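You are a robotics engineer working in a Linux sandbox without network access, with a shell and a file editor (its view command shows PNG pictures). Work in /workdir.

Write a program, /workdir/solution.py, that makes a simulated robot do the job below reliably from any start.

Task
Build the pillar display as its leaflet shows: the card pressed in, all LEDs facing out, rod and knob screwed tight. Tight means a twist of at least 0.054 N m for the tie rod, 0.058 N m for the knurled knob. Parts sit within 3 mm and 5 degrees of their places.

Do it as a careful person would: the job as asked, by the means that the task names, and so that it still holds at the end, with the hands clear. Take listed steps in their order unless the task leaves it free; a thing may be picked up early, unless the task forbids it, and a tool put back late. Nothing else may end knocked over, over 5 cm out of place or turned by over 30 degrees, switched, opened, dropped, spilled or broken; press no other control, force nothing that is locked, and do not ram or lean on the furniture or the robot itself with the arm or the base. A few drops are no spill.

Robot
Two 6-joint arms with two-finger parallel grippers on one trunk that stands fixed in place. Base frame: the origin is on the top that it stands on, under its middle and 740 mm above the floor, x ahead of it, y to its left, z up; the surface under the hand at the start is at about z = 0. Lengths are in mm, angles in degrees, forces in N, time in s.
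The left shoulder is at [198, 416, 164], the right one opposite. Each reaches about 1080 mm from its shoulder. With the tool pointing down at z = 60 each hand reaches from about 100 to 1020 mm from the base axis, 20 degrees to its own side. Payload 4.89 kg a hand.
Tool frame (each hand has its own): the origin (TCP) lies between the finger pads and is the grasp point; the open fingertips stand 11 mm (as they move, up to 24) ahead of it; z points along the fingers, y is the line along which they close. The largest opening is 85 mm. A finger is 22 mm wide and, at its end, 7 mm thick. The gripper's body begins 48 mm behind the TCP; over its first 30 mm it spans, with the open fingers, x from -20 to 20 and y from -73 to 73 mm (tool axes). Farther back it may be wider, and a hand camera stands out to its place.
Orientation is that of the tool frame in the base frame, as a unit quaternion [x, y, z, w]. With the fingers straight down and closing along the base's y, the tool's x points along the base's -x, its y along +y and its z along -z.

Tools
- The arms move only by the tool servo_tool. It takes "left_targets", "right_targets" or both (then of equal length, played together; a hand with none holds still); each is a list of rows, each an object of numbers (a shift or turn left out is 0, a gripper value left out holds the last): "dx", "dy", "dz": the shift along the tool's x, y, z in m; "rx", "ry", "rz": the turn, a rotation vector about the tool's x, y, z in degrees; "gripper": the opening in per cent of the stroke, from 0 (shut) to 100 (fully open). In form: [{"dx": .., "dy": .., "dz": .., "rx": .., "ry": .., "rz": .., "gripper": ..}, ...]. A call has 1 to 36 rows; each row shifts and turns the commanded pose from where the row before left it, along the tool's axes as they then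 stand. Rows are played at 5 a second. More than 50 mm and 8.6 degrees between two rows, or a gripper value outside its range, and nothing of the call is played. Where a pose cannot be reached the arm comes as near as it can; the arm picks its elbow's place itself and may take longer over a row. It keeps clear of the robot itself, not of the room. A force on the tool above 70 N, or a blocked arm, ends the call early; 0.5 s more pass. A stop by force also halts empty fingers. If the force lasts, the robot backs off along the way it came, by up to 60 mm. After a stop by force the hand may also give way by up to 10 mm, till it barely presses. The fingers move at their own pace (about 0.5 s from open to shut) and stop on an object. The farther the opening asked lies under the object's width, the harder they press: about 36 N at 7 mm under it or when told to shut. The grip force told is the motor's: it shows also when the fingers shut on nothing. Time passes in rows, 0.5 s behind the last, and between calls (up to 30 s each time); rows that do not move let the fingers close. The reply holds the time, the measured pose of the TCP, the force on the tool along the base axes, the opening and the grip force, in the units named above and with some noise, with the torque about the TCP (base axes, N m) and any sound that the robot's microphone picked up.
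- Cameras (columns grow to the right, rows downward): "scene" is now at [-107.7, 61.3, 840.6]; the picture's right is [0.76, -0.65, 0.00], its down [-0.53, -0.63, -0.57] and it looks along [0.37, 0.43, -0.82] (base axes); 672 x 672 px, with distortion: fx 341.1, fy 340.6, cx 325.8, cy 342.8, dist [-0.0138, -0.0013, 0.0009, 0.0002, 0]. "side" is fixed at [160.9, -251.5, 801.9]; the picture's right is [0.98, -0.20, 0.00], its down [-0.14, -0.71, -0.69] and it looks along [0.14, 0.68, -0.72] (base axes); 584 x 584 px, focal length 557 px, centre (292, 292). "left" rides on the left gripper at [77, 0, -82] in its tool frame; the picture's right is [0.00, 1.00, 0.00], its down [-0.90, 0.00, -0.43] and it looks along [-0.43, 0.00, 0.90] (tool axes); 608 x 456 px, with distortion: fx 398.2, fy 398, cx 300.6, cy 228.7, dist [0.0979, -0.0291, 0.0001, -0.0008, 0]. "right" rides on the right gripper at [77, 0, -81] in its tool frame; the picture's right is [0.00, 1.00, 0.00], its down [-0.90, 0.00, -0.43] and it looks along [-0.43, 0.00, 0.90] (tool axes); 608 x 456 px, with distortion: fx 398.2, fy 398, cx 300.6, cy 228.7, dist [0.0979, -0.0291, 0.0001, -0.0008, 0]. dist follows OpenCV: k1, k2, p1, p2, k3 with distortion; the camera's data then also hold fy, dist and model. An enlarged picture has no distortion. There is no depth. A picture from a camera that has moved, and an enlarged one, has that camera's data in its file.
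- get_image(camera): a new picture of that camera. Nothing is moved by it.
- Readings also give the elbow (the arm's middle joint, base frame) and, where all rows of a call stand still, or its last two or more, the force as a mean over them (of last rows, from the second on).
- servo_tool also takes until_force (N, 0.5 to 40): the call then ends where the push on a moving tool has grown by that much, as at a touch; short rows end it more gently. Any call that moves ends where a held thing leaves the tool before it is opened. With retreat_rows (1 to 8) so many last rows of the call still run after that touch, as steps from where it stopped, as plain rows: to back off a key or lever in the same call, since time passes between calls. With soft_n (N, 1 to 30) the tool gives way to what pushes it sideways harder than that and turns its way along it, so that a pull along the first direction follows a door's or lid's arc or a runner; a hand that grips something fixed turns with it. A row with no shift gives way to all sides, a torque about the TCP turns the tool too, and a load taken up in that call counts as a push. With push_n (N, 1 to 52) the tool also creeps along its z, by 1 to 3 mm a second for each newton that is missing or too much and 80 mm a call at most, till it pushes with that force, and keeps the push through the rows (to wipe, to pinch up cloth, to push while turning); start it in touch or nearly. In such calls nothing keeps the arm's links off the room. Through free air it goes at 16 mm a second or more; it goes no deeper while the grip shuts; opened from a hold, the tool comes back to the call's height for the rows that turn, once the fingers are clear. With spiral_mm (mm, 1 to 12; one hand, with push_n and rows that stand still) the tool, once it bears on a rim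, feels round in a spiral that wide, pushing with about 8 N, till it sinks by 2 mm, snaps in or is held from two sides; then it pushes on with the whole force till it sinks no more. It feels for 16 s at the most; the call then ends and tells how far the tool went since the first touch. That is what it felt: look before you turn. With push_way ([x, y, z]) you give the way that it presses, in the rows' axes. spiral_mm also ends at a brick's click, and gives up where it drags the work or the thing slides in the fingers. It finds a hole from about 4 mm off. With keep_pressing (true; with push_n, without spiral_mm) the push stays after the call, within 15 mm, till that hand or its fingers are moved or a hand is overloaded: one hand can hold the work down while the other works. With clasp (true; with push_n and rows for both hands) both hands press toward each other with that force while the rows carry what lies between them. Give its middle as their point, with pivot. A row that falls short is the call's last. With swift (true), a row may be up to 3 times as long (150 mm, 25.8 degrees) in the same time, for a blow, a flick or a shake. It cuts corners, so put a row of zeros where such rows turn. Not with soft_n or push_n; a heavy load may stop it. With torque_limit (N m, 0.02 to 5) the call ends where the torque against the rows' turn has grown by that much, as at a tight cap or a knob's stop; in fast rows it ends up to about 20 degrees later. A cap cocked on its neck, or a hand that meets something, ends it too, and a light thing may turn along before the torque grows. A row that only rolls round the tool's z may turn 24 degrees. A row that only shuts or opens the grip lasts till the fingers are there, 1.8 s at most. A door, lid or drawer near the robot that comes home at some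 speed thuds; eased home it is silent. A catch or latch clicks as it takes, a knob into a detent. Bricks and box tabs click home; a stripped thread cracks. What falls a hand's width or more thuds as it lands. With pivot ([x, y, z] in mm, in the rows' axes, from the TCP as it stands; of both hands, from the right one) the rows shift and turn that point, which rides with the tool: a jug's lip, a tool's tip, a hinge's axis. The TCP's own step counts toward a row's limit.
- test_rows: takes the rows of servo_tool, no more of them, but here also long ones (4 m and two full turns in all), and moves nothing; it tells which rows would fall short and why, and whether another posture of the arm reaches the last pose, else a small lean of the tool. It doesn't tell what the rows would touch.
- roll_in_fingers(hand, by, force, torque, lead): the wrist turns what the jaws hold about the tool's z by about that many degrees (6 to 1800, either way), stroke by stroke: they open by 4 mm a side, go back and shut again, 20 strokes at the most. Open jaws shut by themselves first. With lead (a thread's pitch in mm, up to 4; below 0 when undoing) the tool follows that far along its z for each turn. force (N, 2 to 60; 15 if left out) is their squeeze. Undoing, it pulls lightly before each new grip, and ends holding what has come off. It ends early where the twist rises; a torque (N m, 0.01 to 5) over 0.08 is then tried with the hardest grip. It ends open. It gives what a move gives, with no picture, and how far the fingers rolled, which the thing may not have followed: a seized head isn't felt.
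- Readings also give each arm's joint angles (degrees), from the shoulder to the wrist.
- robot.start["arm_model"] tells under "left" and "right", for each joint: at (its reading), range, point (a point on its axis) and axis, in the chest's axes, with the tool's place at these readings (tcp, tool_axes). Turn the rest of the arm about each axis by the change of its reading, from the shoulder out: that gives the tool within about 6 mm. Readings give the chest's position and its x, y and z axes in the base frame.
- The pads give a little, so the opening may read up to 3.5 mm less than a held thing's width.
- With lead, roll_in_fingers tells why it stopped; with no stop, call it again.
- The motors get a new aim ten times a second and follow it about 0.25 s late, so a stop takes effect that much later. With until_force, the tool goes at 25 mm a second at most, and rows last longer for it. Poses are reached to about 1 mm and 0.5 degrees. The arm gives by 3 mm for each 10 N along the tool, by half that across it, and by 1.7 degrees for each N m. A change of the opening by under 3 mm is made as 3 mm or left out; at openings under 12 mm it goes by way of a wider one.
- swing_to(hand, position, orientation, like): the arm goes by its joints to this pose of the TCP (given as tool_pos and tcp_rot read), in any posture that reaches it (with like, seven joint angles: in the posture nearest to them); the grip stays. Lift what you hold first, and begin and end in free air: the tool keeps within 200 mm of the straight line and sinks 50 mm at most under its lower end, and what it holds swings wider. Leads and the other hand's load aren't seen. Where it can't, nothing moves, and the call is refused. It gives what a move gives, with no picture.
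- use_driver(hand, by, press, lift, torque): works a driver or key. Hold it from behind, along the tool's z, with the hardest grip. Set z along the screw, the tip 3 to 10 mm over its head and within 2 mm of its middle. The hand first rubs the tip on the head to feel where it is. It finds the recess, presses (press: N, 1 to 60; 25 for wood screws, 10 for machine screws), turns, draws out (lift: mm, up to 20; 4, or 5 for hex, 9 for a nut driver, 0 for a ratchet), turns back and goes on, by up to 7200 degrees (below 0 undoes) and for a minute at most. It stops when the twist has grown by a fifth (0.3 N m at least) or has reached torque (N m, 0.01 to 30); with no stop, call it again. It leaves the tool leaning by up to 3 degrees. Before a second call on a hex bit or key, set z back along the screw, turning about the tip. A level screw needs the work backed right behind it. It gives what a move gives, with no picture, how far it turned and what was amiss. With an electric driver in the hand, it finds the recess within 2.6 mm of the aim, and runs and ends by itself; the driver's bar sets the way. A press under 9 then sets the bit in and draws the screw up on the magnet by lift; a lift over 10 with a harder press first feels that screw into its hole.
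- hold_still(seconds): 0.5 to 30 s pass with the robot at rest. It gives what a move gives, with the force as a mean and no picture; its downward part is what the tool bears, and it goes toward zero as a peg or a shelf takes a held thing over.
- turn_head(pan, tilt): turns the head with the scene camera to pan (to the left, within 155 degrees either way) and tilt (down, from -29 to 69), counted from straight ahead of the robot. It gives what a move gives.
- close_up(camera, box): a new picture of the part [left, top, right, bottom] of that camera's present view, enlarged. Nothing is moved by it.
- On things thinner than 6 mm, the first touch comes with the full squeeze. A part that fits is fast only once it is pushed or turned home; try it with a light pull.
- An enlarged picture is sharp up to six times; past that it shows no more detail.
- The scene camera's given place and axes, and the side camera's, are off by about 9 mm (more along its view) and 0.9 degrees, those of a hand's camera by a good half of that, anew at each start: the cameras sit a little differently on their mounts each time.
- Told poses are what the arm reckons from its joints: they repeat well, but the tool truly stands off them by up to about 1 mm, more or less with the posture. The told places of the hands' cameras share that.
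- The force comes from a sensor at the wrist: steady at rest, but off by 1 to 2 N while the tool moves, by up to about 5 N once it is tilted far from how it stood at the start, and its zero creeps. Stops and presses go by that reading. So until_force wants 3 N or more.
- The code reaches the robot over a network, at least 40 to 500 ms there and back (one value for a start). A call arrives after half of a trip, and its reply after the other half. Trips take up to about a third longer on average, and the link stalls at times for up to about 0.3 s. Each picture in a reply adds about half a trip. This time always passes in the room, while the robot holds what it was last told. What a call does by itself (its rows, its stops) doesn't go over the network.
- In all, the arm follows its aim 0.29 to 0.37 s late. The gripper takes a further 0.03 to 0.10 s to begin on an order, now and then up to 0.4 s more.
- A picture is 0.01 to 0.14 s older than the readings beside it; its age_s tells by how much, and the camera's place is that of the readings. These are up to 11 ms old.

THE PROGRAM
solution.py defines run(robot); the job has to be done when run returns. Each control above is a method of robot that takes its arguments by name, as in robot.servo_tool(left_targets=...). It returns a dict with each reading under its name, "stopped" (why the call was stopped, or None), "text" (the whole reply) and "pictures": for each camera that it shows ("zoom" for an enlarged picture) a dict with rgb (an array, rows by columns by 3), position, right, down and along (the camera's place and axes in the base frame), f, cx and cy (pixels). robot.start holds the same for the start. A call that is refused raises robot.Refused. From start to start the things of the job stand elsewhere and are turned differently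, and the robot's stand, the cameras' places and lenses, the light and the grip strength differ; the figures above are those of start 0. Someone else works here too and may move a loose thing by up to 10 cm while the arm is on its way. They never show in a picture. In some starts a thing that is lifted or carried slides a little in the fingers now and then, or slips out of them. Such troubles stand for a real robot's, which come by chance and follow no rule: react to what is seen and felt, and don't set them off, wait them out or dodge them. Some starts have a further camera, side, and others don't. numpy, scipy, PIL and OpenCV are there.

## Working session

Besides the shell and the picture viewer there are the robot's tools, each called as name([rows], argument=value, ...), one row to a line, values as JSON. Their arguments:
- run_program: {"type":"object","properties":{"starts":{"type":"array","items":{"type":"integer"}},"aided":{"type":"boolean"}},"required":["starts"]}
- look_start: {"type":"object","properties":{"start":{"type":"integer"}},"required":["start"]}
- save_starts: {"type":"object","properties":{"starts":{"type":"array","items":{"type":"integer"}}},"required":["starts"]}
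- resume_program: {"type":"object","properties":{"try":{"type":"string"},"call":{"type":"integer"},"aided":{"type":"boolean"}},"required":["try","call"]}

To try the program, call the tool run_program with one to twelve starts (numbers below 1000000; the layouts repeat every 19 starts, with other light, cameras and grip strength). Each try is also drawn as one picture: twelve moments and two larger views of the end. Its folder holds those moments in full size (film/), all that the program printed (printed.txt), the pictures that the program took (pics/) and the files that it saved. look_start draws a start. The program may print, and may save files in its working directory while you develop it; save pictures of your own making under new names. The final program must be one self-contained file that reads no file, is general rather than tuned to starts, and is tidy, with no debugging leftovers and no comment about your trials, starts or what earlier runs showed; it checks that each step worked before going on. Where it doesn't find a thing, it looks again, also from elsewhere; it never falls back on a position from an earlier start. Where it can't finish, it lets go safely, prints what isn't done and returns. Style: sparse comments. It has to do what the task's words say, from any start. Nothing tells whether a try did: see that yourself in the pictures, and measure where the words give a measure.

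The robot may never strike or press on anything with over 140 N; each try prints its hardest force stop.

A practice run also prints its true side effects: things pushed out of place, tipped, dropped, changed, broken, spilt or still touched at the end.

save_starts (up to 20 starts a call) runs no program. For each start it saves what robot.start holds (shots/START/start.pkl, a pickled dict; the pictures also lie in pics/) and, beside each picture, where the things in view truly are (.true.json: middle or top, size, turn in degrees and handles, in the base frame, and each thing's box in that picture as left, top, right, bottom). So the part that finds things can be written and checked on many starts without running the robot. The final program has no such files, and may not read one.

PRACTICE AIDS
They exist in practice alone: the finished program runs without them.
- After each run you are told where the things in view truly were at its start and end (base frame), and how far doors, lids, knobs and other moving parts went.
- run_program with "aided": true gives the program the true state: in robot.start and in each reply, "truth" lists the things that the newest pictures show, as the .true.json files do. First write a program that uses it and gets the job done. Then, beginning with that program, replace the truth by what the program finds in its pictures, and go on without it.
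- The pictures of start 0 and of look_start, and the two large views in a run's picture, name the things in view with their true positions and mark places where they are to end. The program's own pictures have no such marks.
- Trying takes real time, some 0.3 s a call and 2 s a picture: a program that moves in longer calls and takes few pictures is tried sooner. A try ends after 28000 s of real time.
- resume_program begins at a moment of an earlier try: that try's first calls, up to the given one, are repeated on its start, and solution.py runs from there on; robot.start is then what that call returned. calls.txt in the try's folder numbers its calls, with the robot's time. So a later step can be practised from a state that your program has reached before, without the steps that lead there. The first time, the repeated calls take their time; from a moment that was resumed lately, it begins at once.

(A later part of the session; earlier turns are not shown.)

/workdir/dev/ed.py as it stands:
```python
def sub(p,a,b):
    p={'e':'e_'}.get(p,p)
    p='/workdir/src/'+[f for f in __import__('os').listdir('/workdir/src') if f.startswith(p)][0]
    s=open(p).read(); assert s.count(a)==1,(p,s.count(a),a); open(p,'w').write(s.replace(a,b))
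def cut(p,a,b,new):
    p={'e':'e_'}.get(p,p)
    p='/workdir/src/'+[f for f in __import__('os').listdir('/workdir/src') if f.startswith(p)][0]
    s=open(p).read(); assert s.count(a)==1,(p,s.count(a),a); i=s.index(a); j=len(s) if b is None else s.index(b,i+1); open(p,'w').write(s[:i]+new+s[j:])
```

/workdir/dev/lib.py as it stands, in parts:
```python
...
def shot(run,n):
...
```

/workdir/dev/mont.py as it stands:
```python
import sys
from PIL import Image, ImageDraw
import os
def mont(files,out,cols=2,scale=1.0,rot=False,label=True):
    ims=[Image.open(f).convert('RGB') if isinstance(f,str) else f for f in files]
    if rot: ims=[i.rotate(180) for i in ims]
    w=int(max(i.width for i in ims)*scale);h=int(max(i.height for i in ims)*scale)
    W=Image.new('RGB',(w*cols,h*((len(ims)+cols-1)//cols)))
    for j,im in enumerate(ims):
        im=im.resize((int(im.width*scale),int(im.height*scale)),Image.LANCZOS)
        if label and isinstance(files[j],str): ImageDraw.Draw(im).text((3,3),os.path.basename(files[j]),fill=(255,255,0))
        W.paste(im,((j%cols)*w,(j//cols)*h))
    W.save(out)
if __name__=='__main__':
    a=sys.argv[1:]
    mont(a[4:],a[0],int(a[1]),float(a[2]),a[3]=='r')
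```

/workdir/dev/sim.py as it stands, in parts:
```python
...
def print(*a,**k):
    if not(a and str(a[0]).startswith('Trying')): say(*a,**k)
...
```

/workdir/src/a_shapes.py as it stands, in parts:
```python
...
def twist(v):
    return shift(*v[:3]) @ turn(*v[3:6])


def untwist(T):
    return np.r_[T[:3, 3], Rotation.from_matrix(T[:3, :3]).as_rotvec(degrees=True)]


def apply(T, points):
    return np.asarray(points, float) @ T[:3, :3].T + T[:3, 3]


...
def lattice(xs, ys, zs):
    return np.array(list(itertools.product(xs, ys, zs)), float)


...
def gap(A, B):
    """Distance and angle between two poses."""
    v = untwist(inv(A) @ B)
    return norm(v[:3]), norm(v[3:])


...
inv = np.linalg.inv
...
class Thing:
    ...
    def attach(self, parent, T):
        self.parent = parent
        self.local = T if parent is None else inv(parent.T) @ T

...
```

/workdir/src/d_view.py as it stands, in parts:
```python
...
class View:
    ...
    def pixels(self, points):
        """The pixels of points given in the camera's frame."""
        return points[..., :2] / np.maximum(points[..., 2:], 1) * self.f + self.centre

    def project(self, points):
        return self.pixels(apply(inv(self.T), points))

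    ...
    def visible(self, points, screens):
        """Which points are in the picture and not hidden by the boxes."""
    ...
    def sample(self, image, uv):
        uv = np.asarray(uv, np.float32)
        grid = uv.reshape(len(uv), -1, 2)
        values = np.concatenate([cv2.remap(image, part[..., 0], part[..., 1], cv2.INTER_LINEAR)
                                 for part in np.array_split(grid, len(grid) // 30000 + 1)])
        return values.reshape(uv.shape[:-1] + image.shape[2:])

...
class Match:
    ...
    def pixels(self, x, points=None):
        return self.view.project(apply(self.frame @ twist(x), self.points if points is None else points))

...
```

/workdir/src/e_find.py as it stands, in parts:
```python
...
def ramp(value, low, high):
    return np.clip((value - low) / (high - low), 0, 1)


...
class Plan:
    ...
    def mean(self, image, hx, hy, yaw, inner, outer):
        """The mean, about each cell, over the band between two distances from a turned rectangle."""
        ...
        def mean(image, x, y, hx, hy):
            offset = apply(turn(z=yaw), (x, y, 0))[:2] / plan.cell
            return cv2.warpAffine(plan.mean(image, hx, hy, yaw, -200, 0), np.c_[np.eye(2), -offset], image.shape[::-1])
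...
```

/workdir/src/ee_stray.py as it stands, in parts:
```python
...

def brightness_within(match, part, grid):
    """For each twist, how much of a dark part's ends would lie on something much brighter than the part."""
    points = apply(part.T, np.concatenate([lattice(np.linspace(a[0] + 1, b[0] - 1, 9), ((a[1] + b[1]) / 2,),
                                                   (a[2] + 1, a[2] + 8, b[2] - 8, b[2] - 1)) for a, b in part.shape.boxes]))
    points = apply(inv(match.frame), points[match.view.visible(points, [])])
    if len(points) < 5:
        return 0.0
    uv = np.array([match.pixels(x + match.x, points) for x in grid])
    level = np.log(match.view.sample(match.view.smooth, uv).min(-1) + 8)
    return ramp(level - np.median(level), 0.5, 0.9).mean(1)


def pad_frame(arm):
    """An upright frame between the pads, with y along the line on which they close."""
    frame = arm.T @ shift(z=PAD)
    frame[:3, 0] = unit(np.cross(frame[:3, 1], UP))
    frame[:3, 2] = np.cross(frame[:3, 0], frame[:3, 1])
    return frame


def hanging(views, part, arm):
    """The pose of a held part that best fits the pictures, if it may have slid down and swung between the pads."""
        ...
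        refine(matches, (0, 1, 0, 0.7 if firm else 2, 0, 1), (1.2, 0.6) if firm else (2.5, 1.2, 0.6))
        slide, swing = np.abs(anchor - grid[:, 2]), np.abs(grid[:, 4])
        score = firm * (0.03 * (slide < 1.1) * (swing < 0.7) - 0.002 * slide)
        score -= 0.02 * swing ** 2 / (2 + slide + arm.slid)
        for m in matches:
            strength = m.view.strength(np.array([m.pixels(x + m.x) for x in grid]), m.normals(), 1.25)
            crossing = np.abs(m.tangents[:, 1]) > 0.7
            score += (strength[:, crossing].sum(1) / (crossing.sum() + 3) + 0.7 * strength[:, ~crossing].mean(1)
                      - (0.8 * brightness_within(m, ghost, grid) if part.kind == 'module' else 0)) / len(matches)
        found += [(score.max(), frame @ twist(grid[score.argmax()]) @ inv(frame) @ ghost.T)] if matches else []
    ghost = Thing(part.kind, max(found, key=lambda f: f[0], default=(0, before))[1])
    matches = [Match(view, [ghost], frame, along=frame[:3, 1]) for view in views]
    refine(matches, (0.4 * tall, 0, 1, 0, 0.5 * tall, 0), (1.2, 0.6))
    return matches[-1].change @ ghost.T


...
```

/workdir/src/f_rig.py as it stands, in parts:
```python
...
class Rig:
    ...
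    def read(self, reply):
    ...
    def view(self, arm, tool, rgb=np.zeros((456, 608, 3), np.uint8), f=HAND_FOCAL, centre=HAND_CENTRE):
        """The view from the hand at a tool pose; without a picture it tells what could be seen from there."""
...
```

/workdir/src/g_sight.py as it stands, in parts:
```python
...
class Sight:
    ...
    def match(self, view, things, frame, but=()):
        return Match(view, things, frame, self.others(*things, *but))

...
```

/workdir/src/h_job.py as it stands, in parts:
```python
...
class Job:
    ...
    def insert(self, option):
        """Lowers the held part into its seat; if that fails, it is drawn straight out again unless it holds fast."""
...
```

View /tmp/a.png

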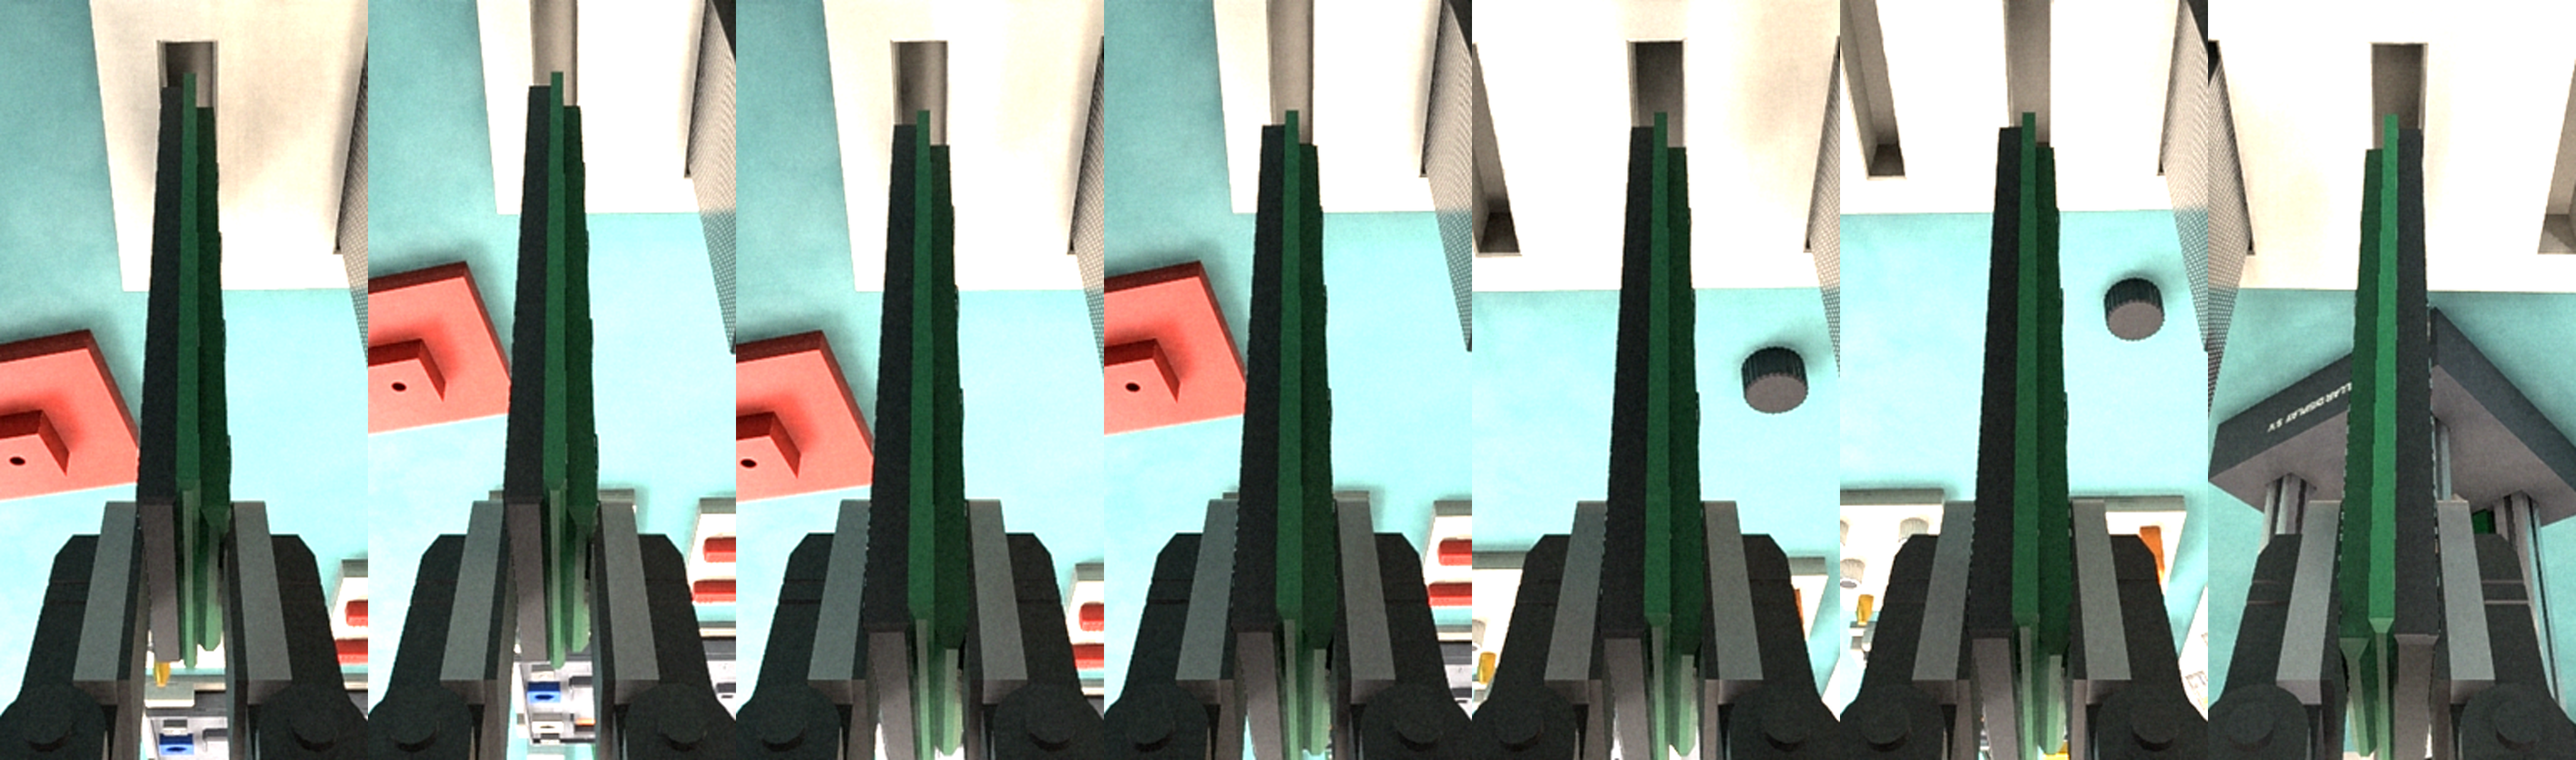

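```bash
cd /workdir; export OMP_NUM_THREADS=1 OPENBLAS_NUM_THREADS=1; ls dev; ls runs | tr '\n' ' '; echo; grep -h " hand module" runs/0[34]*/log.txt | wc -l; grep " hand module" runs/0[234]*/log.txt | awk '{s=$0; gsub(/\[|\]/," ",s); n=split(s,a," "); if (a[7]>2.5||a[7]<-2.5||a[5]>2.5||a[5]<-2.5) print $0}' | cut -c1-190
```

```text
across.py
base0.py
base1.py
build.py
card_only.py
chk.py
dead.py
det2.py
det3.py
det_data.py
det_test.py
draw.py
drops.py
ed.py
fall.py
foot.py
hand2.py
hand3.py
hand4.py
hand5.py
hand_test.py
he4.npy
hunt_show.py
hunt_test.py
inject.py
knob.py
layouts.py
lib.py
m1.py
m2.py
m3.py
m4.py
meas.py
mont.py
moved.py
notes.py
odd_cache.py
odd_data.py
odd_eval.py
odd_feat.py
path.py
plan_test.py
probe.py
replay.py
resc.py
resc2.py
resc3.py
self.py
show.py
sim.py
sim0_result.txt
slips.py
src_040
src_043
state.py
stray_data.py
stray_test.py
t.py
tail_survey.py
why.py
020_start4 021_start4 022_start4 023_start10 023_start6 024_start19 024_start20 024_start30 025_start19 025_start21 025_start22 025_start23 025_start24 025_start25 025_start26 025_start27 025_start28 026_start9 027_start8 027_start9 028_start9 029_start0 029_start12 029_start15 029_start9 030_start0 030_start12 030_start15 030_start9 031_start0 032_start38 032_start39 032_start40 032_start41 032_start42 032_start43 033_start4 034_start45 034_start47 034_start51 034_start52 035_start44 035_start48 036_start49 036_start54 036_start55 036_start56 037_start49 037_start54 037_start55 037_start56 038_start58 038_start64 038_start68 038_start70 038_start71 038_start73 038_start74 038_start75 039_start64 039_start73 039_start75 040_start58 040_start64 040_start68 040_start71 040_start73 040_start78 040_start79 040_start80 040_start81 041_start71 042_start71 042_start78 042_start80 042_start96 042_start98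 043_start58 043_start68 043_start71 043_start78 043_start79 043_start80 044_start100 044_start101 044_start102 044_start103 044_start104 
291
runs/035_start48/log.txt:754 hand module 1 [ -0.61  -0.06 -17.61  -0.    -0.89  -0.  ] TRUE [-8.4  0.3 -5.6] tilt 0 n=147 s=0.00 [0. 0. 0. 0. 0. 0.] #79
runs/035_start48/log.txt:757 hand module 2 [-12.76  -0.06 -19.26   0.     4.43   0.  ] TRUE [-1.8  0.5 -4.2] tilt 0 n=148 s=0.00 [0. 0. 0. 0. 0. 0.] #80
runs/035_start48/log.txt:1058 hand module 1 [  7.21  -0.16 -17.85  -0.    -2.77   0.  ] TRUE [-0.5 -0.7 -1.5] tilt 0 n=168 s=0.00 [0. 0. 0. 0. 0. 0.] #100
runs/035_start48/log.txt:1061 hand module 2 [  7.22  -0.16 -17.88  -0.    -2.78   0.  ] TRUE [-0.9  0.4 -1.9] tilt 0 n=168 s=0.00 [0. 0. 0. 0. 0. 0.] #101
runs/035_start48/log.txt:1094 hand module 1 [ -1.05  -0.21 -21.55   0.     0.52  -0.  ] TRUE [-0.2 -0.3 -0.5] tilt 0 n=170 s=0.00 [0. 0. 0. 0. 0. 0.] #109
runs/035_start48/log.txt:1097 hand module 2 [ -1.03  -0.21 -21.55   0.     0.52   0.  ] TRUE [-0.4 -0.2 -0.2] tilt 0 n=170 s=0.00 [0. 0. 0. 0. 0. 0.] #110
runs/038_start74/log.txt:826 hand module 1 [ 3.26 -0.   -4.66 -0.   -1.85  0.  ] TRUE [-1.1  1.1 -0. ] tilt 2 n=176 s=0.00 [0. 0. 0. 0. 0. 0.] #93
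runs/038_start74/log.txt:829 hand module 2 [ 3.2  -0.   -4.71 -0.   -1.87  0.  ] TRUE [-0.5  0.3  0.4] tilt 2 n=176 s=0.00 [0. 0. 0. 0. 0. 0.] #94
runs/040_start64/log.txt:687 hand module 1 [-1.9  -0.03 -5.23 -0.    0.82 -0.  ] TRUE [ 0.1  0.1 -0.4] tilt 1 n=192 s=0.00 [0. 0. 0. 0. 0. 0.] #63
runs/040_start64/log.txt:692 hand module 2 [-1.91 -0.03 -5.24  0.    0.83 -0.  ] TRUE [ 0.   0.1 -0.3] tilt 1 n=185 s=0.00 [0. 0. 0. 0. 0. 0.] #64
runs/040_start78/log.txt:854 hand module 1 [ 3.14 -0.01 -5.99 -0.   -1.69 -0.  ] TRUE [-0.8  0.1 -0. ] tilt 2 n=168 s=0.00 [0. 0. 0. 0. 0. 0.] #88
runs/040_start78/log.txt:858 hand module 2 [ 3.03 -0.01 -6.2  -0.   -1.81 -0.  ] TRUE [-0.7  0.4 -0.8] tilt 2 n=168 s=0.00 [0. 0. 0. 0. 0. 0.] #89
runs/040_start81/log.txt:782 hand module 1 [ 2.79  0.04 -6.23 -0.   -1.57  0.  ] TRUE [-0.5  0.4 -0.3] tilt 2 n=186 s=0.00 [0. 0. 0. 0. 0. 0.] #83
runs/040_start81/log.txt:785 hand module 2 [ 2.69  0.04 -6.3  -0.   -1.58  0.  ] TRUE [-1.   0.3 -0.3] tilt 2 n=186 s=0.00 [0. 0. 0. 0. 0. 0.] #84
runs/040_start81/log.txt:792 hand module 1 [ 2.68 -0.   -5.55 -0.   -1.47 -0.  ] TRUE [-1.5  0.4  0.4] tilt 2 n=191 s=0.00 [0. 0. 0. 0. 0. 0.] #86
runs/040_start81/log.txt:796 hand module 2 [ 2.61 -0.   -5.67 -0.   -1.53 -0.  ] TRUE [-1.5  0.1 -0.4] tilt 2 n=189 s=0.00 [0. 0. 0. 0. 0. 0.] #87
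runs/044_start100/log.txt:592 hand module 1 [ -0.25  -0.01 -18.38   0.    -0.02  -0.  ]  n=212 s=0.00 [0. 0. 0. 0. 0. 0.] #51
runs/044_start100/log.txt:595 hand module 2 [ -0.09   0.02 -18.32  -0.    -0.1   -0.  ]  n=212 s=0.00 [0. 0. 0. 0. 0. 0.] #52
runs/044_start100/log.txt:635 hand module 1 [ 13.29  -0.03 -18.5   -0.    -5.99  -0.  ]  n=211 s=0.00 [0. 0. 0. 0. 0. 0.] #60
runs/044_start100/log.txt:638 hand module 2 [ 13.32  -0.03 -18.46  -0.    -6.02  -0.  ]  n=211 s=0.00 [0. 0. 0. 0. 0. 0.] #61
runs/044_start100/log.txt:1131 hand module 1 [ 12.65  -0.01 -17.45  -0.    -5.76  -0.  ]  n=212 s=0.00 [0. 0. 0. 0. 0. 0.] #97
runs/044_start100/log.txt:1134 hand module 2 [ 12.61  -0.02 -17.43   0.    -5.74   0.  ]  n=213 s=0.00 [0. 0. 0. 0. 0. 0.] #98
```

```bash
cd /workdir; export OMP_NUM_THREADS=1 OPENBLAS_NUM_THREADS=1; cat dev/hand5.py; cat dev/hand_test.py | head -50; sed -n 1,70p src/b_arm.py
```

```text
import sys,re; sys.path.insert(0,'/workdir/dev')
from lib import *
TRUE={'cap':'pillar cap','knob':'knurled knob'}
ims=[]
for kind in sys.argv[1:]:
  for f in sorted(glob.glob(f'/workdir/runs/0[3-9]*/dbg/*hand_{kind}.pkl')):
    run,n=f.split('/')[3],int(f.split('/')[-1][:3])
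    v,th,ch,d=shot(run,n)
    if not ch: continue
    part=ch[0]; arm=v.arm; arm.held=part; arm.opening=arm.gripped={'cap':34,'knob':28}[kind]
    t=d.get('truth'); t=t['things'] if isinstance(t,dict) else t
    x=[x for x in t or [] if x['name']==TRUE[kind]]
    if not x: continue
    x=x[0]; t0=time.time(); T=swung(v,part,arm) if kind=="cap" else hanging([v],part,arm); g=Thing(kind,T); m=Match(v,[g],T).refine((0,0,0,0,0,0))
    tilt=math.degrees(math.acos(T[2,2])); e=np.array(x['centre'])-apply(T,g.shape.bounds.mean(0))
    if abs(tilt-x['tilt'])>1.5 or x['tilt']>1 or norm(e)>2.5 or gap(T,part.T)[1]>0.6 or m.support()<0.8 or gap(T,part.T)[0]>0.8:
        print(run,n,f"{tilt:.1f} true {x['tilt']}",e.round(1),f'{m.support():.2f} {time.time()-t0:.1f}s'); ims.append(Image.fromarray(draw(m)))
mont(ims[:9],'/tmp/a.png',3,0.7)
import sys,re; sys.path.insert(0,'/workdir/dev')
import lib
from lib import *
def samples(pats):
    for pat in pats:
      for d in sorted(glob.glob(f'/workdir/runs/{pat}*')):
        for l in open(d+'/log.txt'):
            w=l.split()
            if w[1]!='hand' or 'TRUE [' not in l: continue
            B=[np.array([float(x) for x in b.split()]) for b in re.findall(r'\[([^\]]*)\]',l)]
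            yield d.split('/')[-1],int(w[-1][1:]),B[0],B[1],int(re.search(r'tilt (\d+)',l).group(1))
class R:
    def __init__(s,v): s.v=v
    def picture(s,*a): s.v.screens=list(s.v.screens)+[None]; return s.v
def one(run,n,dv,tr,tilt,narrow=False):
    v,th,ch,d=shot(run+'/../'+run,n); part=ch[0]; arm=v.arm; arm.held=part
    mid=part.shape.bounds.mean(0); true=apply(part.T,mid+tr)
    part.attach(arm,part.T@inv(twist(dv))); part.gripped=10; arm.opening=8.5 if (run[-2:],n) in (('41',109),('41',111)) else 10
    x=d.get('extra')
    if x: part.gripped=x['gripped']; arm.opening=x['opening']
    part.first=part.local
    s=Sight.__new__(Sight); s.rig=R(v); t0=time.time(); sup=s.in_hand(arm)
    e=(true-apply(part.T,mid))@part.T[:3,:3]
    return part.kind,sup,e,math.degrees(math.acos(min(1,part.T[2,2]))),time.time()-t0
if __name__=='__main__':
    S={}
    for run,n,dv,tr,tilt in samples(sys.argv[1:]):
        k,sup,e,t,dt=one(run,n,dv,tr,tilt)
        S.setdefault(k,[]).append((sup,dt,np.abs(e).max()>2 or abs(t-tilt)>2.5))
        if np.abs(e).max()>2 or abs(t-tilt)>2.5: print(run,n,k,f'slide {dv[2]+tr[2]:.0f} sup {sup:.2f} err',e,f'tilt {t:.1f}/{tilt}')
    for k,v in S.items(): print(k,len(v),np.percentile(np.array(v)[:,0],[0,10,50]),np.mean(v,0)[1].round(2),'bad',np.sum(v,0)[2])


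# ---------------------------------------------------------------- the arms

PAD = 12.0  # a grasp's point lies this far ahead of the TCP
SAG = 24.0  # how far a part may slide in the fingers and still be held
HOVER = SAG + 8
OVERHEAD = 190.0  # above everything on the table
MAST = np.array([(0, 0, 35, 62), (45, 0, 100, 45), (-55, 0, 100, 45)]
                + [(13 - 0.2 * z, 0, z, 40) for z in range(140, 800, 50)] + [(-140, 0, 860, 100)], float)


def fingertip(opening):
    """How far the fingers' ends are ahead of the TCP."""
    return math.sqrt(57 ** 2 - (opening / 2 - 5) ** 2) - 32.5


def finger_boxes(opening):
    half, tip = opening / 2, fingertip(opening)
    one = [((-11, half, tip - 7), (11, half + 7, tip)), ((-11, half, tip - 38), (11, half + 14, tip - 6)),
           ((-14, half + 2, tip - 58), (14, half + 32, tip - 40)), ((-18, 20, -84), (18, 65 + opening / 8, -56)),
           ((-18, half / 2 + 8, -58), (18, half / 2 + 48, tip - 58))]
    one = np.array(one, float)
    return np.sort(np.concatenate([one, one * (1, -1, 1)]), axis=1)


def hand_balls(opening, known={}):
    """The gripper and its camera as balls in the tool frame, margins included."""
    key = round(opening)
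    if key not in known:
        balls = [fill(low, high, 5 if high[2] > -30 else 10) for low, high in finger_boxes(key)]
        balls = np.concatenate(balls) + (0, 0, 0, 1)
        body = [(0, 0, -74, 28), (0, 22, -74, 27), (0, -22, -74, 27), (0, 0, -115, 44), (0, 0, -155, 46),
                (83, 0, -96, 26), (55, 0, -112, 22), (-44, 0, -102, 31)]
        known[key] = np.concatenate([balls, body])
    return known[key]


def part_balls(shape, T, sag=SAG):
    """A part held at pose T in the tool frame as balls, with the room that it takes if it slides down."""
    low, high = shape.bounds
    balls = fill(np.minimum(low, -6) * (1, 1, 0) - sag * UP, np.maximum(high, 6), 9)
    return np.c_[apply(T, balls[:, :3]), balls[:, 3]]


class Arm:
    """A UR5e in its elbow-up posture.

    A config is (heading, reach and height of the wrist, pitch, lean, roll), angles in radians.
    """
    UPPER, FORE, SHOULDER, ASIDE, WRIST, TOOL = 425.0, 392.0, 164.0, 134.0, 100.0, 242.0
    HOUSING = (70.0, 115.0, 160.0)

    def __init__(self, name, foot):
        self.name, self.foot = name, np.array([foot[0], foot[1], 0.0])
        self.side = -1.0 if name == 'left' else 1.0
        self.column = np.array([(*foot[:2], z, r) for z, r in ((15, 80), (80, 66), (160, 66), (195, 62))])
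        self.T, self.aim = np.eye(4), np.eye(4)
        self.opening, self.shut = 85.0, False
        self.held, self.gripped, self.slid = None, 0.0, 0.0
        self.eye, self.calibrated = np.eye(4), False

    def axes(self, heading, pitch):
        zero = np.zeros_like(heading)
        ahead = np.stack([np.cos(heading), np.sin(heading), zero], -1)
        left = np.stack([-np.sin(heading), np.cos(heading), zero], -1)
        c, s = np.cos(pitch)[..., None], np.sin(pitch)[..., None]
        return ahead, left, c * ahead - s * UP, -s * ahead - c * UP

    def config(self, T):
```

```bash
cd /workdir; export OMP_NUM_THREADS=1 OPENBLAS_NUM_THREADS=1; cat > dev/hand6.py <<'E'
import sys,re; sys.path.insert(0,'/workdir/dev')
from lib import *
WIDTH={'module':13.2,'post':14.7,'rod':12.1,'card':6.8,'knob':27.5}
BAD={('044_start100',n) for n in (60,61,97,98)}
def samples(kind,pats=('03[2-9]','04','05')):
    """(run, n, views, part, arm, true pose or middle)"""
    for pat in pats:
      for d in sorted(glob.glob(f'/workdir/runs/{pat}*')):
        run=d.split('/')[-1]
        if not glob.glob(d+'/log.txt'): continue
        L=[l for l in open(d+'/log.txt') if l.split()[1:3]==['hand',kind]]
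        for i,l in enumerate(L):
            w=l.split(); n=int(w[-1][1:])
            B=[np.array([float(x) for x in b.split()]) for b in re.findall(r'\[([^\]]*)\]',l)]
            try: v,th,ch,dd=shot(run+'/../'+run,n)
            except Exception as e: continue
            if not ch or not dd.get('extra') or 'opening' not in dd['extra']: continue
            part=ch[0]; arm=v.arm; arm.held=part; arm.opening=dd['extra']['opening']; arm.gripped=dd['extra']['gripped']
            views=[v]
            if w[3]=='2': views=[shot(run+'/../'+run,int(L[i-1].split()[-1][1:]))[0],v]
            T=part.T if (run,n) in BAD else part.T@twist(B[0])
            mid=part.shape.bounds.mean(0); true=apply(T,mid+(B[1] if 'TRUE [' in l else 0))
            yield run,n,views,part,arm,T,true,'TRUE [' in l
if __name__=='__main__':
    for kind in sys.argv[1].split(','):
        N=0;t0=time.time()
        for run,n,views,part,arm,T,true,aided in samples(kind,*([sys.argv[2].split(',')] if len(sys.argv)>2 else [])):
            got=hanging(views,part,arm); N+=1
            e=(true-apply(got,part.shape.bounds.mean(0)))@got[:3,:3]
            if max(abs(e[0]),abs(e[2]))>2 or max(gap(got,T))>2.5: print(run,n,kind,aided,'got',untwist(inv(part.T)@got),'err',e,'logged',untwist(inv(part.T)@T)[[0,2,4]],flush=True)
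        print(kind,N,f'{(time.time()-t0)/max(N,1):.2f}s')
E
cat > /tmp/t6.py <<'E'
import sys; sys.path.insert(0,'/workdir/dev')
from hand6 import *
R=[]
for run,n,views,part,arm,T,true,aided in samples('module'):
    v=views[-1]; out=[]
    P=[apply(T,np.concatenate([lattice(np.linspace(a[0]+1,b[0]-1,9),((a[1]+b[1])/2,),zs(a,b)) for a,b in part.shape.boxes])) for zs in (lambda a,b:(a[2]+1,a[2]+8),lambda a,b:(b[2]-8,b[2]-1))]
    P=[p[v.visible(p,[])] for p in P]
    if min(map(len,P))<3: continue
    lv=[np.log(v.sample(v.smooth,v.project(p)).min(-1)+8) for p in P]
    med=np.median(np.concatenate(lv))
    R.append((np.mean(ramp(lv[1]-med,.5,.9)),run,n,np.mean(ramp(lv[0]-med,.5,.9)),np.percentile(lv[1]-med,[50,75,95]).round(2),np.percentile(lv[0]-med,[50,75,95]).round(2),round(float(med),2)))
R.sort(key=lambda r:-r[0]); print(len(R))
for r in R[:12]+R[12::16]: print(*r)
E
python3 /tmp/t6.py
```

```text
234
0.65114737 038_start70 83 0.0 [1.03 1.44 1.75] [-0.17 -0.03  0.08] 3.16
0.6003354 034_start45 55 0.0 [0.83 1.25 2.09] [-0.14 -0.05  0.03] 3.06
0.54350823 034_start51 83 0.0 [0.92 1.15 1.66] [-0.16 -0.09  0.02] 3.38
0.5400237 034_start47 65 0.0 [0.76 1.42 1.68] [-0.19 -0.04  0.02] 3.43
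0.49333826 034_start47 104 0.0 [0.6  1.23 1.67] [-0.11 -0.    0.12] 3.34
0.48877886 034_start45 91 0.0 [0.67 1.33 1.98] [-0.15 -0.05  0.03] 3.23
0.48138654 034_start51 67 0.0 [0.66 1.11 1.77] [-0.12 -0.04  0.06] 3.24
0.47588906 034_start51 111 0.0 [0.67 1.03 1.57] [-0.17 -0.05  0.01] 3.28
0.43595305 038_start71 77 0.0 [0.65 0.92 1.11] [-0.07  0.03  0.18] 2.94
0.42331702 043_start78 86 0.0 [0.65 0.85 1.17] [-0.12 -0.01  0.1 ] 3.24
0.42042598 034_start52 103 0.0 [0.57 0.89 1.61] [-0.12 -0.01  0.18] 3.09
0.37157798 038_start71 69 0.0 [0.52 0.85 1.04] [-0.08  0.    0.2 ] 3.09
0.3683563 034_start51 116 0.0 [0.37 1.06 1.67] [-0.09  0.    0.17] 3.26
0.24594565 035_start48 80 0.0 [0.44 0.68 1.45] [-0.12  0.01  0.08] 3.08
0.20535836 044_start100 81 0.0025974158 [0.21 0.61 1.02] [-0.05  0.    0.07] 2.96
0.17606561 040_start64 61 0.0 [0.25 0.57 0.91] [-0.07  0.    0.13] 3.22
0.13260624 044_start102 57 0.0 [0.28 0.59 0.72] [-0.07 -0.01  0.07] 3.39
0.09913607 038_start68 57 0.0 [0.09 0.44 0.75] [-0.07  0.05  0.15] 3.41
0.070836544 040_start58 80 0.0 [0.21 0.36 0.72] [-0.09  0.03  0.09] 3.23
0.019300414 040_start81 77 0.0 [-0.1   0.19  0.56] [0.04 0.12 0.16] 3.32
0.010721761 044_start101 80 0.0 [0.07 0.29 0.51] [-0.04  0.05  0.1 ] 3.45
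0.007716108 040_start68 63 0.0 [0.03 0.22 0.47] [-0.03  0.06  0.14] 3.53
0.0049605854 043_start68 64 0.0 [0.03 0.18 0.48] [-0.01  0.09  0.15] 3.52
3.0884035e-05 035_start48 66 0.0 [0.09 0.31 0.4 ] [-0.07  0.02  0.07] 3.54
0.0 038_start64 75 0.0 [-0.08  0.17  0.42] [0.02 0.06 0.1 ] 3.4
0.0 040_start81 84 0.0 [0.   0.15 0.41] [0.   0.09 0.21] 3.49
```

```bash
cd /workdir; export OMP_NUM_THREADS=1 OPENBLAS_NUM_THREADS=1; (timeout 500 python3 dev/hand6.py module > /tmp/h_old.txt 2>&1 &) ; sleep 3; python3 - <<'E'
import sys; sys.path.insert(0,'/workdir/dev')
from ed import *
cut('ee','def brightness_within','def pad_frame','''def brightness_within(match, part, grid):
    """For each twist, how much of a dark part's lower end would lie on something much brighter than its middle."""
    def levels(heights, twists):
        points = [(x, (a[1] + b[1]) / 2, z) for a, b in part.shape.boxes for x in np.linspace(a[0] + 1, b[0] - 1, 9)
                  for z in a[2] + np.array(heights)]
        uv = np.array([match.pixels(x + match.x, apply(inv(match.frame) @ part.T, points)) for x in twists])
        return np.log(match.view.sample(match.view.smooth, uv).min(-1) + 8)
    return ramp(levels((1, 8), grid) - np.median(levels((40, 60), [0])), 0.5, 0.9).mean(1)


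''')
sub('ee','(0.8 * brightness_within','(0.5 * brightness_within')
E
timeout 500 python3 dev/hand6.py module; cat /tmp/h_old.txt
```

```text
034_start45 55 module True got [-11.14  -0.08 -15.34  -0.     4.71   0.  ] err [ 0.97 -0.32 -0.4 ] logged [-0.63  0.24  0.46]
034_start45 60 module True got [-0.66 -0.    0.15 -0.    0.22  0.  ] err [  0.44   0.81 -14.49] logged [ -2.01 -14.42   0.83]
034_start45 68 module True got [-0.11 -0.   -0.07  0.    0.12 -0.  ] err [ -5.94   0.44 -24.58] logged [ -3.11 -22.57   0.52]
034_start45 91 module True got [ -6.01  -0.15 -18.92   0.     2.47  -0.  ] err [ 0.63  0.34 -1.79] logged [-0.38 -0.8   0.16]
034_start45 99 module True got [-1.01 -0.02  0.37 -0.    0.37  0.  ] err [  1.98   0.96 -17.4 ] logged [  2.11 -22.14  -0.06]
034_start47 65 module True got [ -3.6   -0.13 -23.82   0.     1.36   0.  ] err [ 1.07  0.13 -0.56] logged [-0.83  0.08  0.34]
034_start47 73 module True got [ 2.26 -0.01 -0.58 -0.   -1.09  0.  ] err [  0.57  -0.25 -13.78] logged [  0.85 -14.46  -0.09]
034_start47 99 module True got [ -0.69  -0.41 -18.63  -0.    -0.64   0.  ] err [-9.22  0.1   7.1 ] logged [-0.86 -9.62 -0.1 ]
034_start47 104 module True got [-2.54  0.02  3.84  0.    1.5   0.  ] err [  7.08  -0.12 -21.59] logged [-1.07  0.51  0.57]
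034_start47 109 module True got [-1.23 -0.01  0.32  0.    0.64  0.  ] err [  7.1    0.55 -12.77] logged [  0.65 -10.21   0.24]
034_start51 62 module True got [ 0.03 -0.01 -0.04  0.    0.01  0.  ] err [ 2.93 -1.15 -9.89] logged [  3.12 -10.25  -1.38]
034_start51 67 module True got [ -7.45  -0.07 -16.99   0.01   2.88   0.  ] err [ 2.94 -0.82 -2.29] logged [-0.26 -0.2   0.07]
034_start51 72 module True got [-0.42 -0.    0.83  0.    0.17 -0.  ] err [  1.22  -0.66 -15.09] logged [ -1.35 -14.35   0.47]
034_start51 83 module True got [  2.2   -0.09 -23.72  -0.    -0.67   0.  ] err [ 1.39 -0.21 -0.69] logged [ 0.15  0.39 -0.1 ]
034_start51 106 module True got [  7.32  -0.08 -10.87   0.    -3.31   0.01] err [ 1.75 -1.02  0.26] logged [ 0.93 -0.05 -0.4 ]
034_start51 111 module True got [  5.82  -0.23 -16.4   -0.01  -3.49   0.01] err [-9.22 -1.38 -4.74] logged [-0.36 -0.52  0.16]
034_start51 116 module True got [ -5.92  -0.12 -15.97   0.     2.41   0.  ] err [ 1.63 -1.18  0.14] logged [ 0.32 -0.54 -0.23]
034_start52 75 module True got [13.49 -0.06 -8.44 -0.   -6.55  0.  ] err [0.36 0.96 0.39] logged [-0.46  0.01  0.13]
034_start52 80 module True got [-4.74  0.   -0.89  0.    2.21 -0.  ] err [  0.25  -0.04 -14.1 ] logged [ -1.53 -14.34   0.4 ]
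034_start52 85 module True got [  4.5   -0.07 -11.74  -0.    -1.39   0.  ] err [  5.45   0.09 -10.44] logged [  2.3  -15.57  -0.06]
034_start52 93 module True got [  4.28  -0.02 -11.03  -0.    -1.82   0.  ] err [ 0.23  0.91 -7.76] logged [ 0.52 -8.52 -0.2 ]
034_start52 98 module True got [  8.31  -0.   -12.22  -0.    -3.67   0.  ] err [0.51 0.2  0.  ] logged [ 1.23 -0.25 -0.54]
034_start52 103 module True got [-9.97 -0.01 -9.09  0.    4.77 -0.  ] err [ 0.15  1.02 -0.95] logged [-0.25 -0.17  0.16]
034_start52 126 module True got [-0.36  0.   -0.03  0.    0.16 -0.  ] err [ -3.34   0.3  -24.4 ] logged [ -0.95 -23.32  -0.05]
035_start48 73 module True got [ 0.77 -0.    1.19  0.   -0.35 -0.  ] err [-2.09  0.2  -1.4 ] logged [ 0.77  1.19 -0.35]
035_start48 79 module True got [ -0.6   -0.06 -17.61  -0.    -0.89   0.  ] err [-8.41  0.3  -5.6 ] logged [ -0.61 -17.61  -0.89]
035_start48 80 module True got [ -1.33  -0.06 -17.54  -0.    -0.68   0.  ] err [-8.28  0.5  -5.84] logged [-12.76 -19.26   4.43]
035_start48 82 module True got [ 0.05 -0.   -0.28 -0.    0.07  0.  ] err [-1.8  0.4 -4.1] logged [ 0.06 -0.28  0.07]
035_start48 85 module True got [-0.07 -0.01  0.11 -0.   -0.06  0.  ] err [-4.22  1.7  -4.3 ] logged [-0.09  0.11 -0.06]
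035_start48 87 module True got [-0.04  0.    1.15 -0.    0.02  0.  ] err [-8.01  0.91 -5.81] logged [-0.06  1.14  0.03]
035_start48 121 module True got [ 0.61 -0.    0.56  0.   -0.55 -0.  ] err [-1.01 -0.7  -2.2 ] logged [ 0.6   0.56 -0.55]
038_start71 77 module True got [-0.03  0.    0.16  0.   -0.05  0.  ] err [ 1.2  0.2 -2.1] logged [-0.03  0.16 -0.05]
038_start71 95 module True got [-0.87 -0.    1.1  -0.    0.4   0.  ] err [ 1.9  0.6 -2. ] logged [-0.87  1.1   0.4 ]
038_start75 60 module True got [-0.72 -0.    1.65 -0.    0.25 -0.  ] err [ 0.33  0.6  -2.11] logged [ 0.02  0.44 -0.06]
040_start68 73 module True got [ 0.75 -0.    1.25  0.   -0.23 -0.  ] err [-1.9   0.8  -2.01] logged [ 0.75  1.24 -0.23]
040_start81 75 module True got [-4.2  -0.    7.32  0.    2.33  0.  ] err [ 2.17  0.3  -6.61] logged [ 0.28  0.18 -0.32]
043_start68 66 module True got [ 0.11  0.    1.47  0.    0.19 -0.  ] err [-1.31 -0.2  -2.6 ] logged [0.11 1.47 0.18]
044_start100 51 module False got [-6.95  0.   -8.07  0.    3.53 -0.01] err [ 3.6  -0.01 -9.99] logged [ -0.25 -18.38  -0.02]
044_start100 52 module False got [-6.78  0.01 -8.08  0.    3.46 -0.  ] err [ 3.57  0.01 -9.94] logged [ -0.09 -18.32  -0.1 ]
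044_start103 73 module False got [ -7.25   0.07 -23.11  -0.     3.2   -0.  ] err [ 2.96 -0.07 23.45] logged [ 0.86  0.04 -0.47]
module 235 0.61s
034_start45 55 module True got [-11.14  -0.08 -15.34  -0.     4.71   0.  ] err [ 0.97 -0.32 -0.4 ] logged [-0.63  0.24  0.46]
034_start45 60 module True got [-0.66 -0.    0.15 -0.    0.22  0.  ] err [  0.44   0.81 -14.49] logged [ -2.01 -14.42   0.83]
034_start45 68 module True got [-9.34  0.02 -0.91  0.01  4.14 -0.  ] err [  0.73   0.43 -23.58] logged [ -3.11 -22.57   0.52]
034_start45 91 module True got [ -6.01  -0.15 -18.92   0.     2.47  -0.  ] err [ 0.63  0.34 -1.79] logged [-0.38 -0.8   0.16]
034_start45 99 module True got [-1.01 -0.02  0.37 -0.    0.37  0.  ] err [  1.98   0.96 -17.4 ] logged [  2.11 -22.14  -0.06]
034_start47 65 module True got [ -3.6   -0.13 -23.82   0.     1.36   0.  ] err [ 1.07  0.13 -0.56] logged [-0.83  0.08  0.34]
034_start47 73 module True got [ 2.26 -0.01 -0.58 -0.   -1.09  0.  ] err [  0.57  -0.25 -13.78] logged [  0.85 -14.46  -0.09]
034_start47 99 module True got [ -0.69  -0.41 -18.63  -0.    -0.64   0.  ] err [-9.22  0.1   7.1 ] logged [-0.86 -9.62 -0.1 ]
034_start47 104 module True got [  3.48  -0.07 -16.61  -0.    -1.3   -0.  ] err [ 3.39 -0.03 -1.4 ] logged [-1.07  0.51  0.57]
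034_start47 109 module True got [-1.23 -0.01  0.32  0.    0.64  0.  ] err [  7.1    0.55 -12.77] logged [  0.65 -10.21   0.24]
034_start51 62 module True got [ 0.03 -0.01 -0.04  0.    0.01  0.  ] err [ 2.93 -1.15 -9.89] logged [  3.12 -10.25  -1.38]
034_start51 67 module True got [ -7.45  -0.07 -16.99   0.01   2.88   0.  ] err [ 2.94 -0.82 -2.29] logged [-0.26 -0.2   0.07]
034_start51 72 module True got [-0.42 -0.    0.83  0.    0.17 -0.  ] err [  1.22  -0.66 -15.09] logged [ -1.35 -14.35   0.47]
034_start51 83 module True got [  2.2   -0.09 -23.72  -0.    -0.67   0.  ] err [ 1.39 -0.21 -0.69] logged [ 0.15  0.39 -0.1 ]
034_start51 106 module True got [  7.32  -0.08 -10.87   0.    -3.31   0.01] err [ 1.75 -1.02  0.26] logged [ 0.93 -0.05 -0.4 ]
034_start51 111 module True got [  1.98  -0.16 -15.67  -0.    -1.81   0.  ] err [-7.02 -1.45 -5.88] logged [-0.36 -0.52  0.16]
034_start51 116 module True got [ -5.92  -0.12 -15.97   0.     2.41   0.  ] err [ 1.63 -1.18  0.14] logged [ 0.32 -0.54 -0.23]
034_start52 75 module True got [13.49 -0.06 -8.44 -0.   -6.55  0.  ] err [0.36 0.96 0.39] logged [-0.46  0.01  0.13]
034_start52 80 module True got [-4.72  0.   -0.92  0.    2.21 -0.  ] err [  0.23  -0.04 -14.07] logged [ -1.53 -14.34   0.4 ]
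034_start52 85 module True got [  4.5   -0.07 -11.74  -0.    -1.39   0.  ] err [  5.45   0.09 -10.44] logged [  2.3  -15.57  -0.06]
034_start52 93 module True got [  4.28  -0.02 -11.03  -0.    -1.82   0.  ] err [ 0.23  0.91 -7.76] logged [ 0.52 -8.52 -0.2 ]
034_start52 98 module True got [  8.31  -0.   -12.22  -0.    -3.67   0.  ] err [0.51 0.2  0.  ] logged [ 1.23 -0.25 -0.54]
034_start52 103 module True got [-9.97 -0.01 -9.09  0.    4.77 -0.  ] err [ 0.15  1.02 -0.95] logged [-0.25 -0.17  0.16]
034_start52 126 module True got [-0.36  0.   -0.03  0.    0.16 -0.  ] err [ -3.34   0.3  -24.4 ] logged [ -0.95 -23.32  -0.05]
035_start48 73 module True got [ 0.77 -0.    1.19  0.   -0.35 -0.  ] err [-2.09  0.2  -1.4 ] logged [ 0.77  1.19 -0.35]
035_start48 79 module True got [ -0.6   -0.06 -17.61  -0.    -0.89   0.  ] err [-8.41  0.3  -5.6 ] logged [ -0.61 -17.61  -0.89]
035_start48 80 module True got [-12.77  -0.04 -19.26   0.01   4.44  -0.  ] err [-1.79  0.49 -4.2 ] logged [-12.76 -19.26   4.43]
035_start48 82 module True got [ 0.05 -0.   -0.28 -0.    0.07  0.  ] err [-1.8  0.4 -4.1] logged [ 0.06 -0.28  0.07]
035_start48 85 module True got [-0.07 -0.01  0.11 -0.   -0.06  0.  ] err [-4.22  1.7  -4.3 ] logged [-0.09  0.11 -0.06]
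035_start48 87 module True got [-0.04  0.    1.15 -0.    0.02  0.  ] err [-8.01  0.91 -5.81] logged [-0.06  1.14  0.03]
035_start48 121 module True got [ 0.61 -0.    0.56  0.   -0.55 -0.  ] err [-1.01 -0.7  -2.2 ] logged [ 0.6   0.56 -0.55]
038_start71 77 module True got [-0.03  0.    0.16  0.   -0.05  0.  ] err [ 1.2  0.2 -2.1] logged [-0.03  0.16 -0.05]
038_start71 95 module True got [-0.87 -0.    1.1  -0.    0.4   0.  ] err [ 1.9  0.6 -2. ] logged [-0.87  1.1   0.4 ]
040_start68 73 module True got [ 0.75 -0.    1.25  0.   -0.23 -0.  ] err [-1.9   0.8  -2.01] logged [ 0.75  1.24 -0.23]
043_start68 66 module True got [ 0.11  0.    1.47  0.    0.19 -0.  ] err [-1.31 -0.2  -2.6 ] logged [0.11 1.47 0.18]
044_start100 60 module False got [ 13.28  -0.01 -18.51   0.01  -5.99   0.01] err [-5.02  0.02 19.46] logged [0. 0. 0.]
044_start100 61 module False got [ 13.33  -0.01 -18.47   0.01  -6.02   0.01] err [-5.02  0.02 19.43] logged [0. 0. 0.]
044_start100 97 module False got [ 12.65  -0.01 -17.44   0.    -5.76   0.01] err [-4.81  0.01 18.32] logged [ 0. -0.  0.]
044_start100 98 module False got [ 12.6    0.   -17.43   0.01  -5.74   0.01] err [-4.79  0.01 18.3 ] logged [0. 0. 0.]
module 235 0.56s
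```

```bash
cd /workdir; export OMP_NUM_THREADS=1 OPENBLAS_NUM_THREADS=1; python3 - <<'E'
import re
s=open('/workdir/dev/hand6.py').read()
s=s.replace("            T=part.T if (run,n)","            if run<'035': part.attach(arm,part.T@inv(twist(B[0])))\n            T=part.T if (run,n)")
open('/workdir/dev/hand6.py','w').write(s)
E
cat > /tmp/t5.py <<'E'
import sys; sys.path.insert(0,'/workdir/dev')
from lib import *
ims=[]
for a in sys.argv[1:]:
    r,s,n=a.split('_'); run=f'0{r}_start{s}'
    v,th,ch,d=shot(run+'/../'+run,int(n))
    im=np.clip(255*(v.rgb/255.)**0.55,0,255).astype(np.uint8)
    h,w=im.shape[:2]
    p=v.project(apply(ch[0].T,[(0,0,60)]))[0]
    c=im[:, max(int(p[0])-60,0):int(p[0])+60]
    c=cv2.resize(c,(int(c.shape[1]*800/h),800),interpolation=cv2.INTER_CUBIC)
    cv2.putText(c,a,(2,14),0,0.5,(255,0,0),1); ims.append(c)
Image.fromarray(np.concatenate(ims,1)).save('/tmp/a.png')
E
python3 /tmp/t5.py 44_103_73 40_81_75 35_48_79 35_48_87 34_47_99 34_47_104 34_51_111 34_45_68 34_52_85; grep " hand module" runs/034*/log.txt | awk '{s=$0; gsub(/\[|\]/," ",s); n=split(s,a," "); if (a[7]>2.5||a[7]<-2.5||a[5]>2.5||a[5]<-2.5) print $0}' | cut -c1-170 | head -8
```

```text
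(no output)
```

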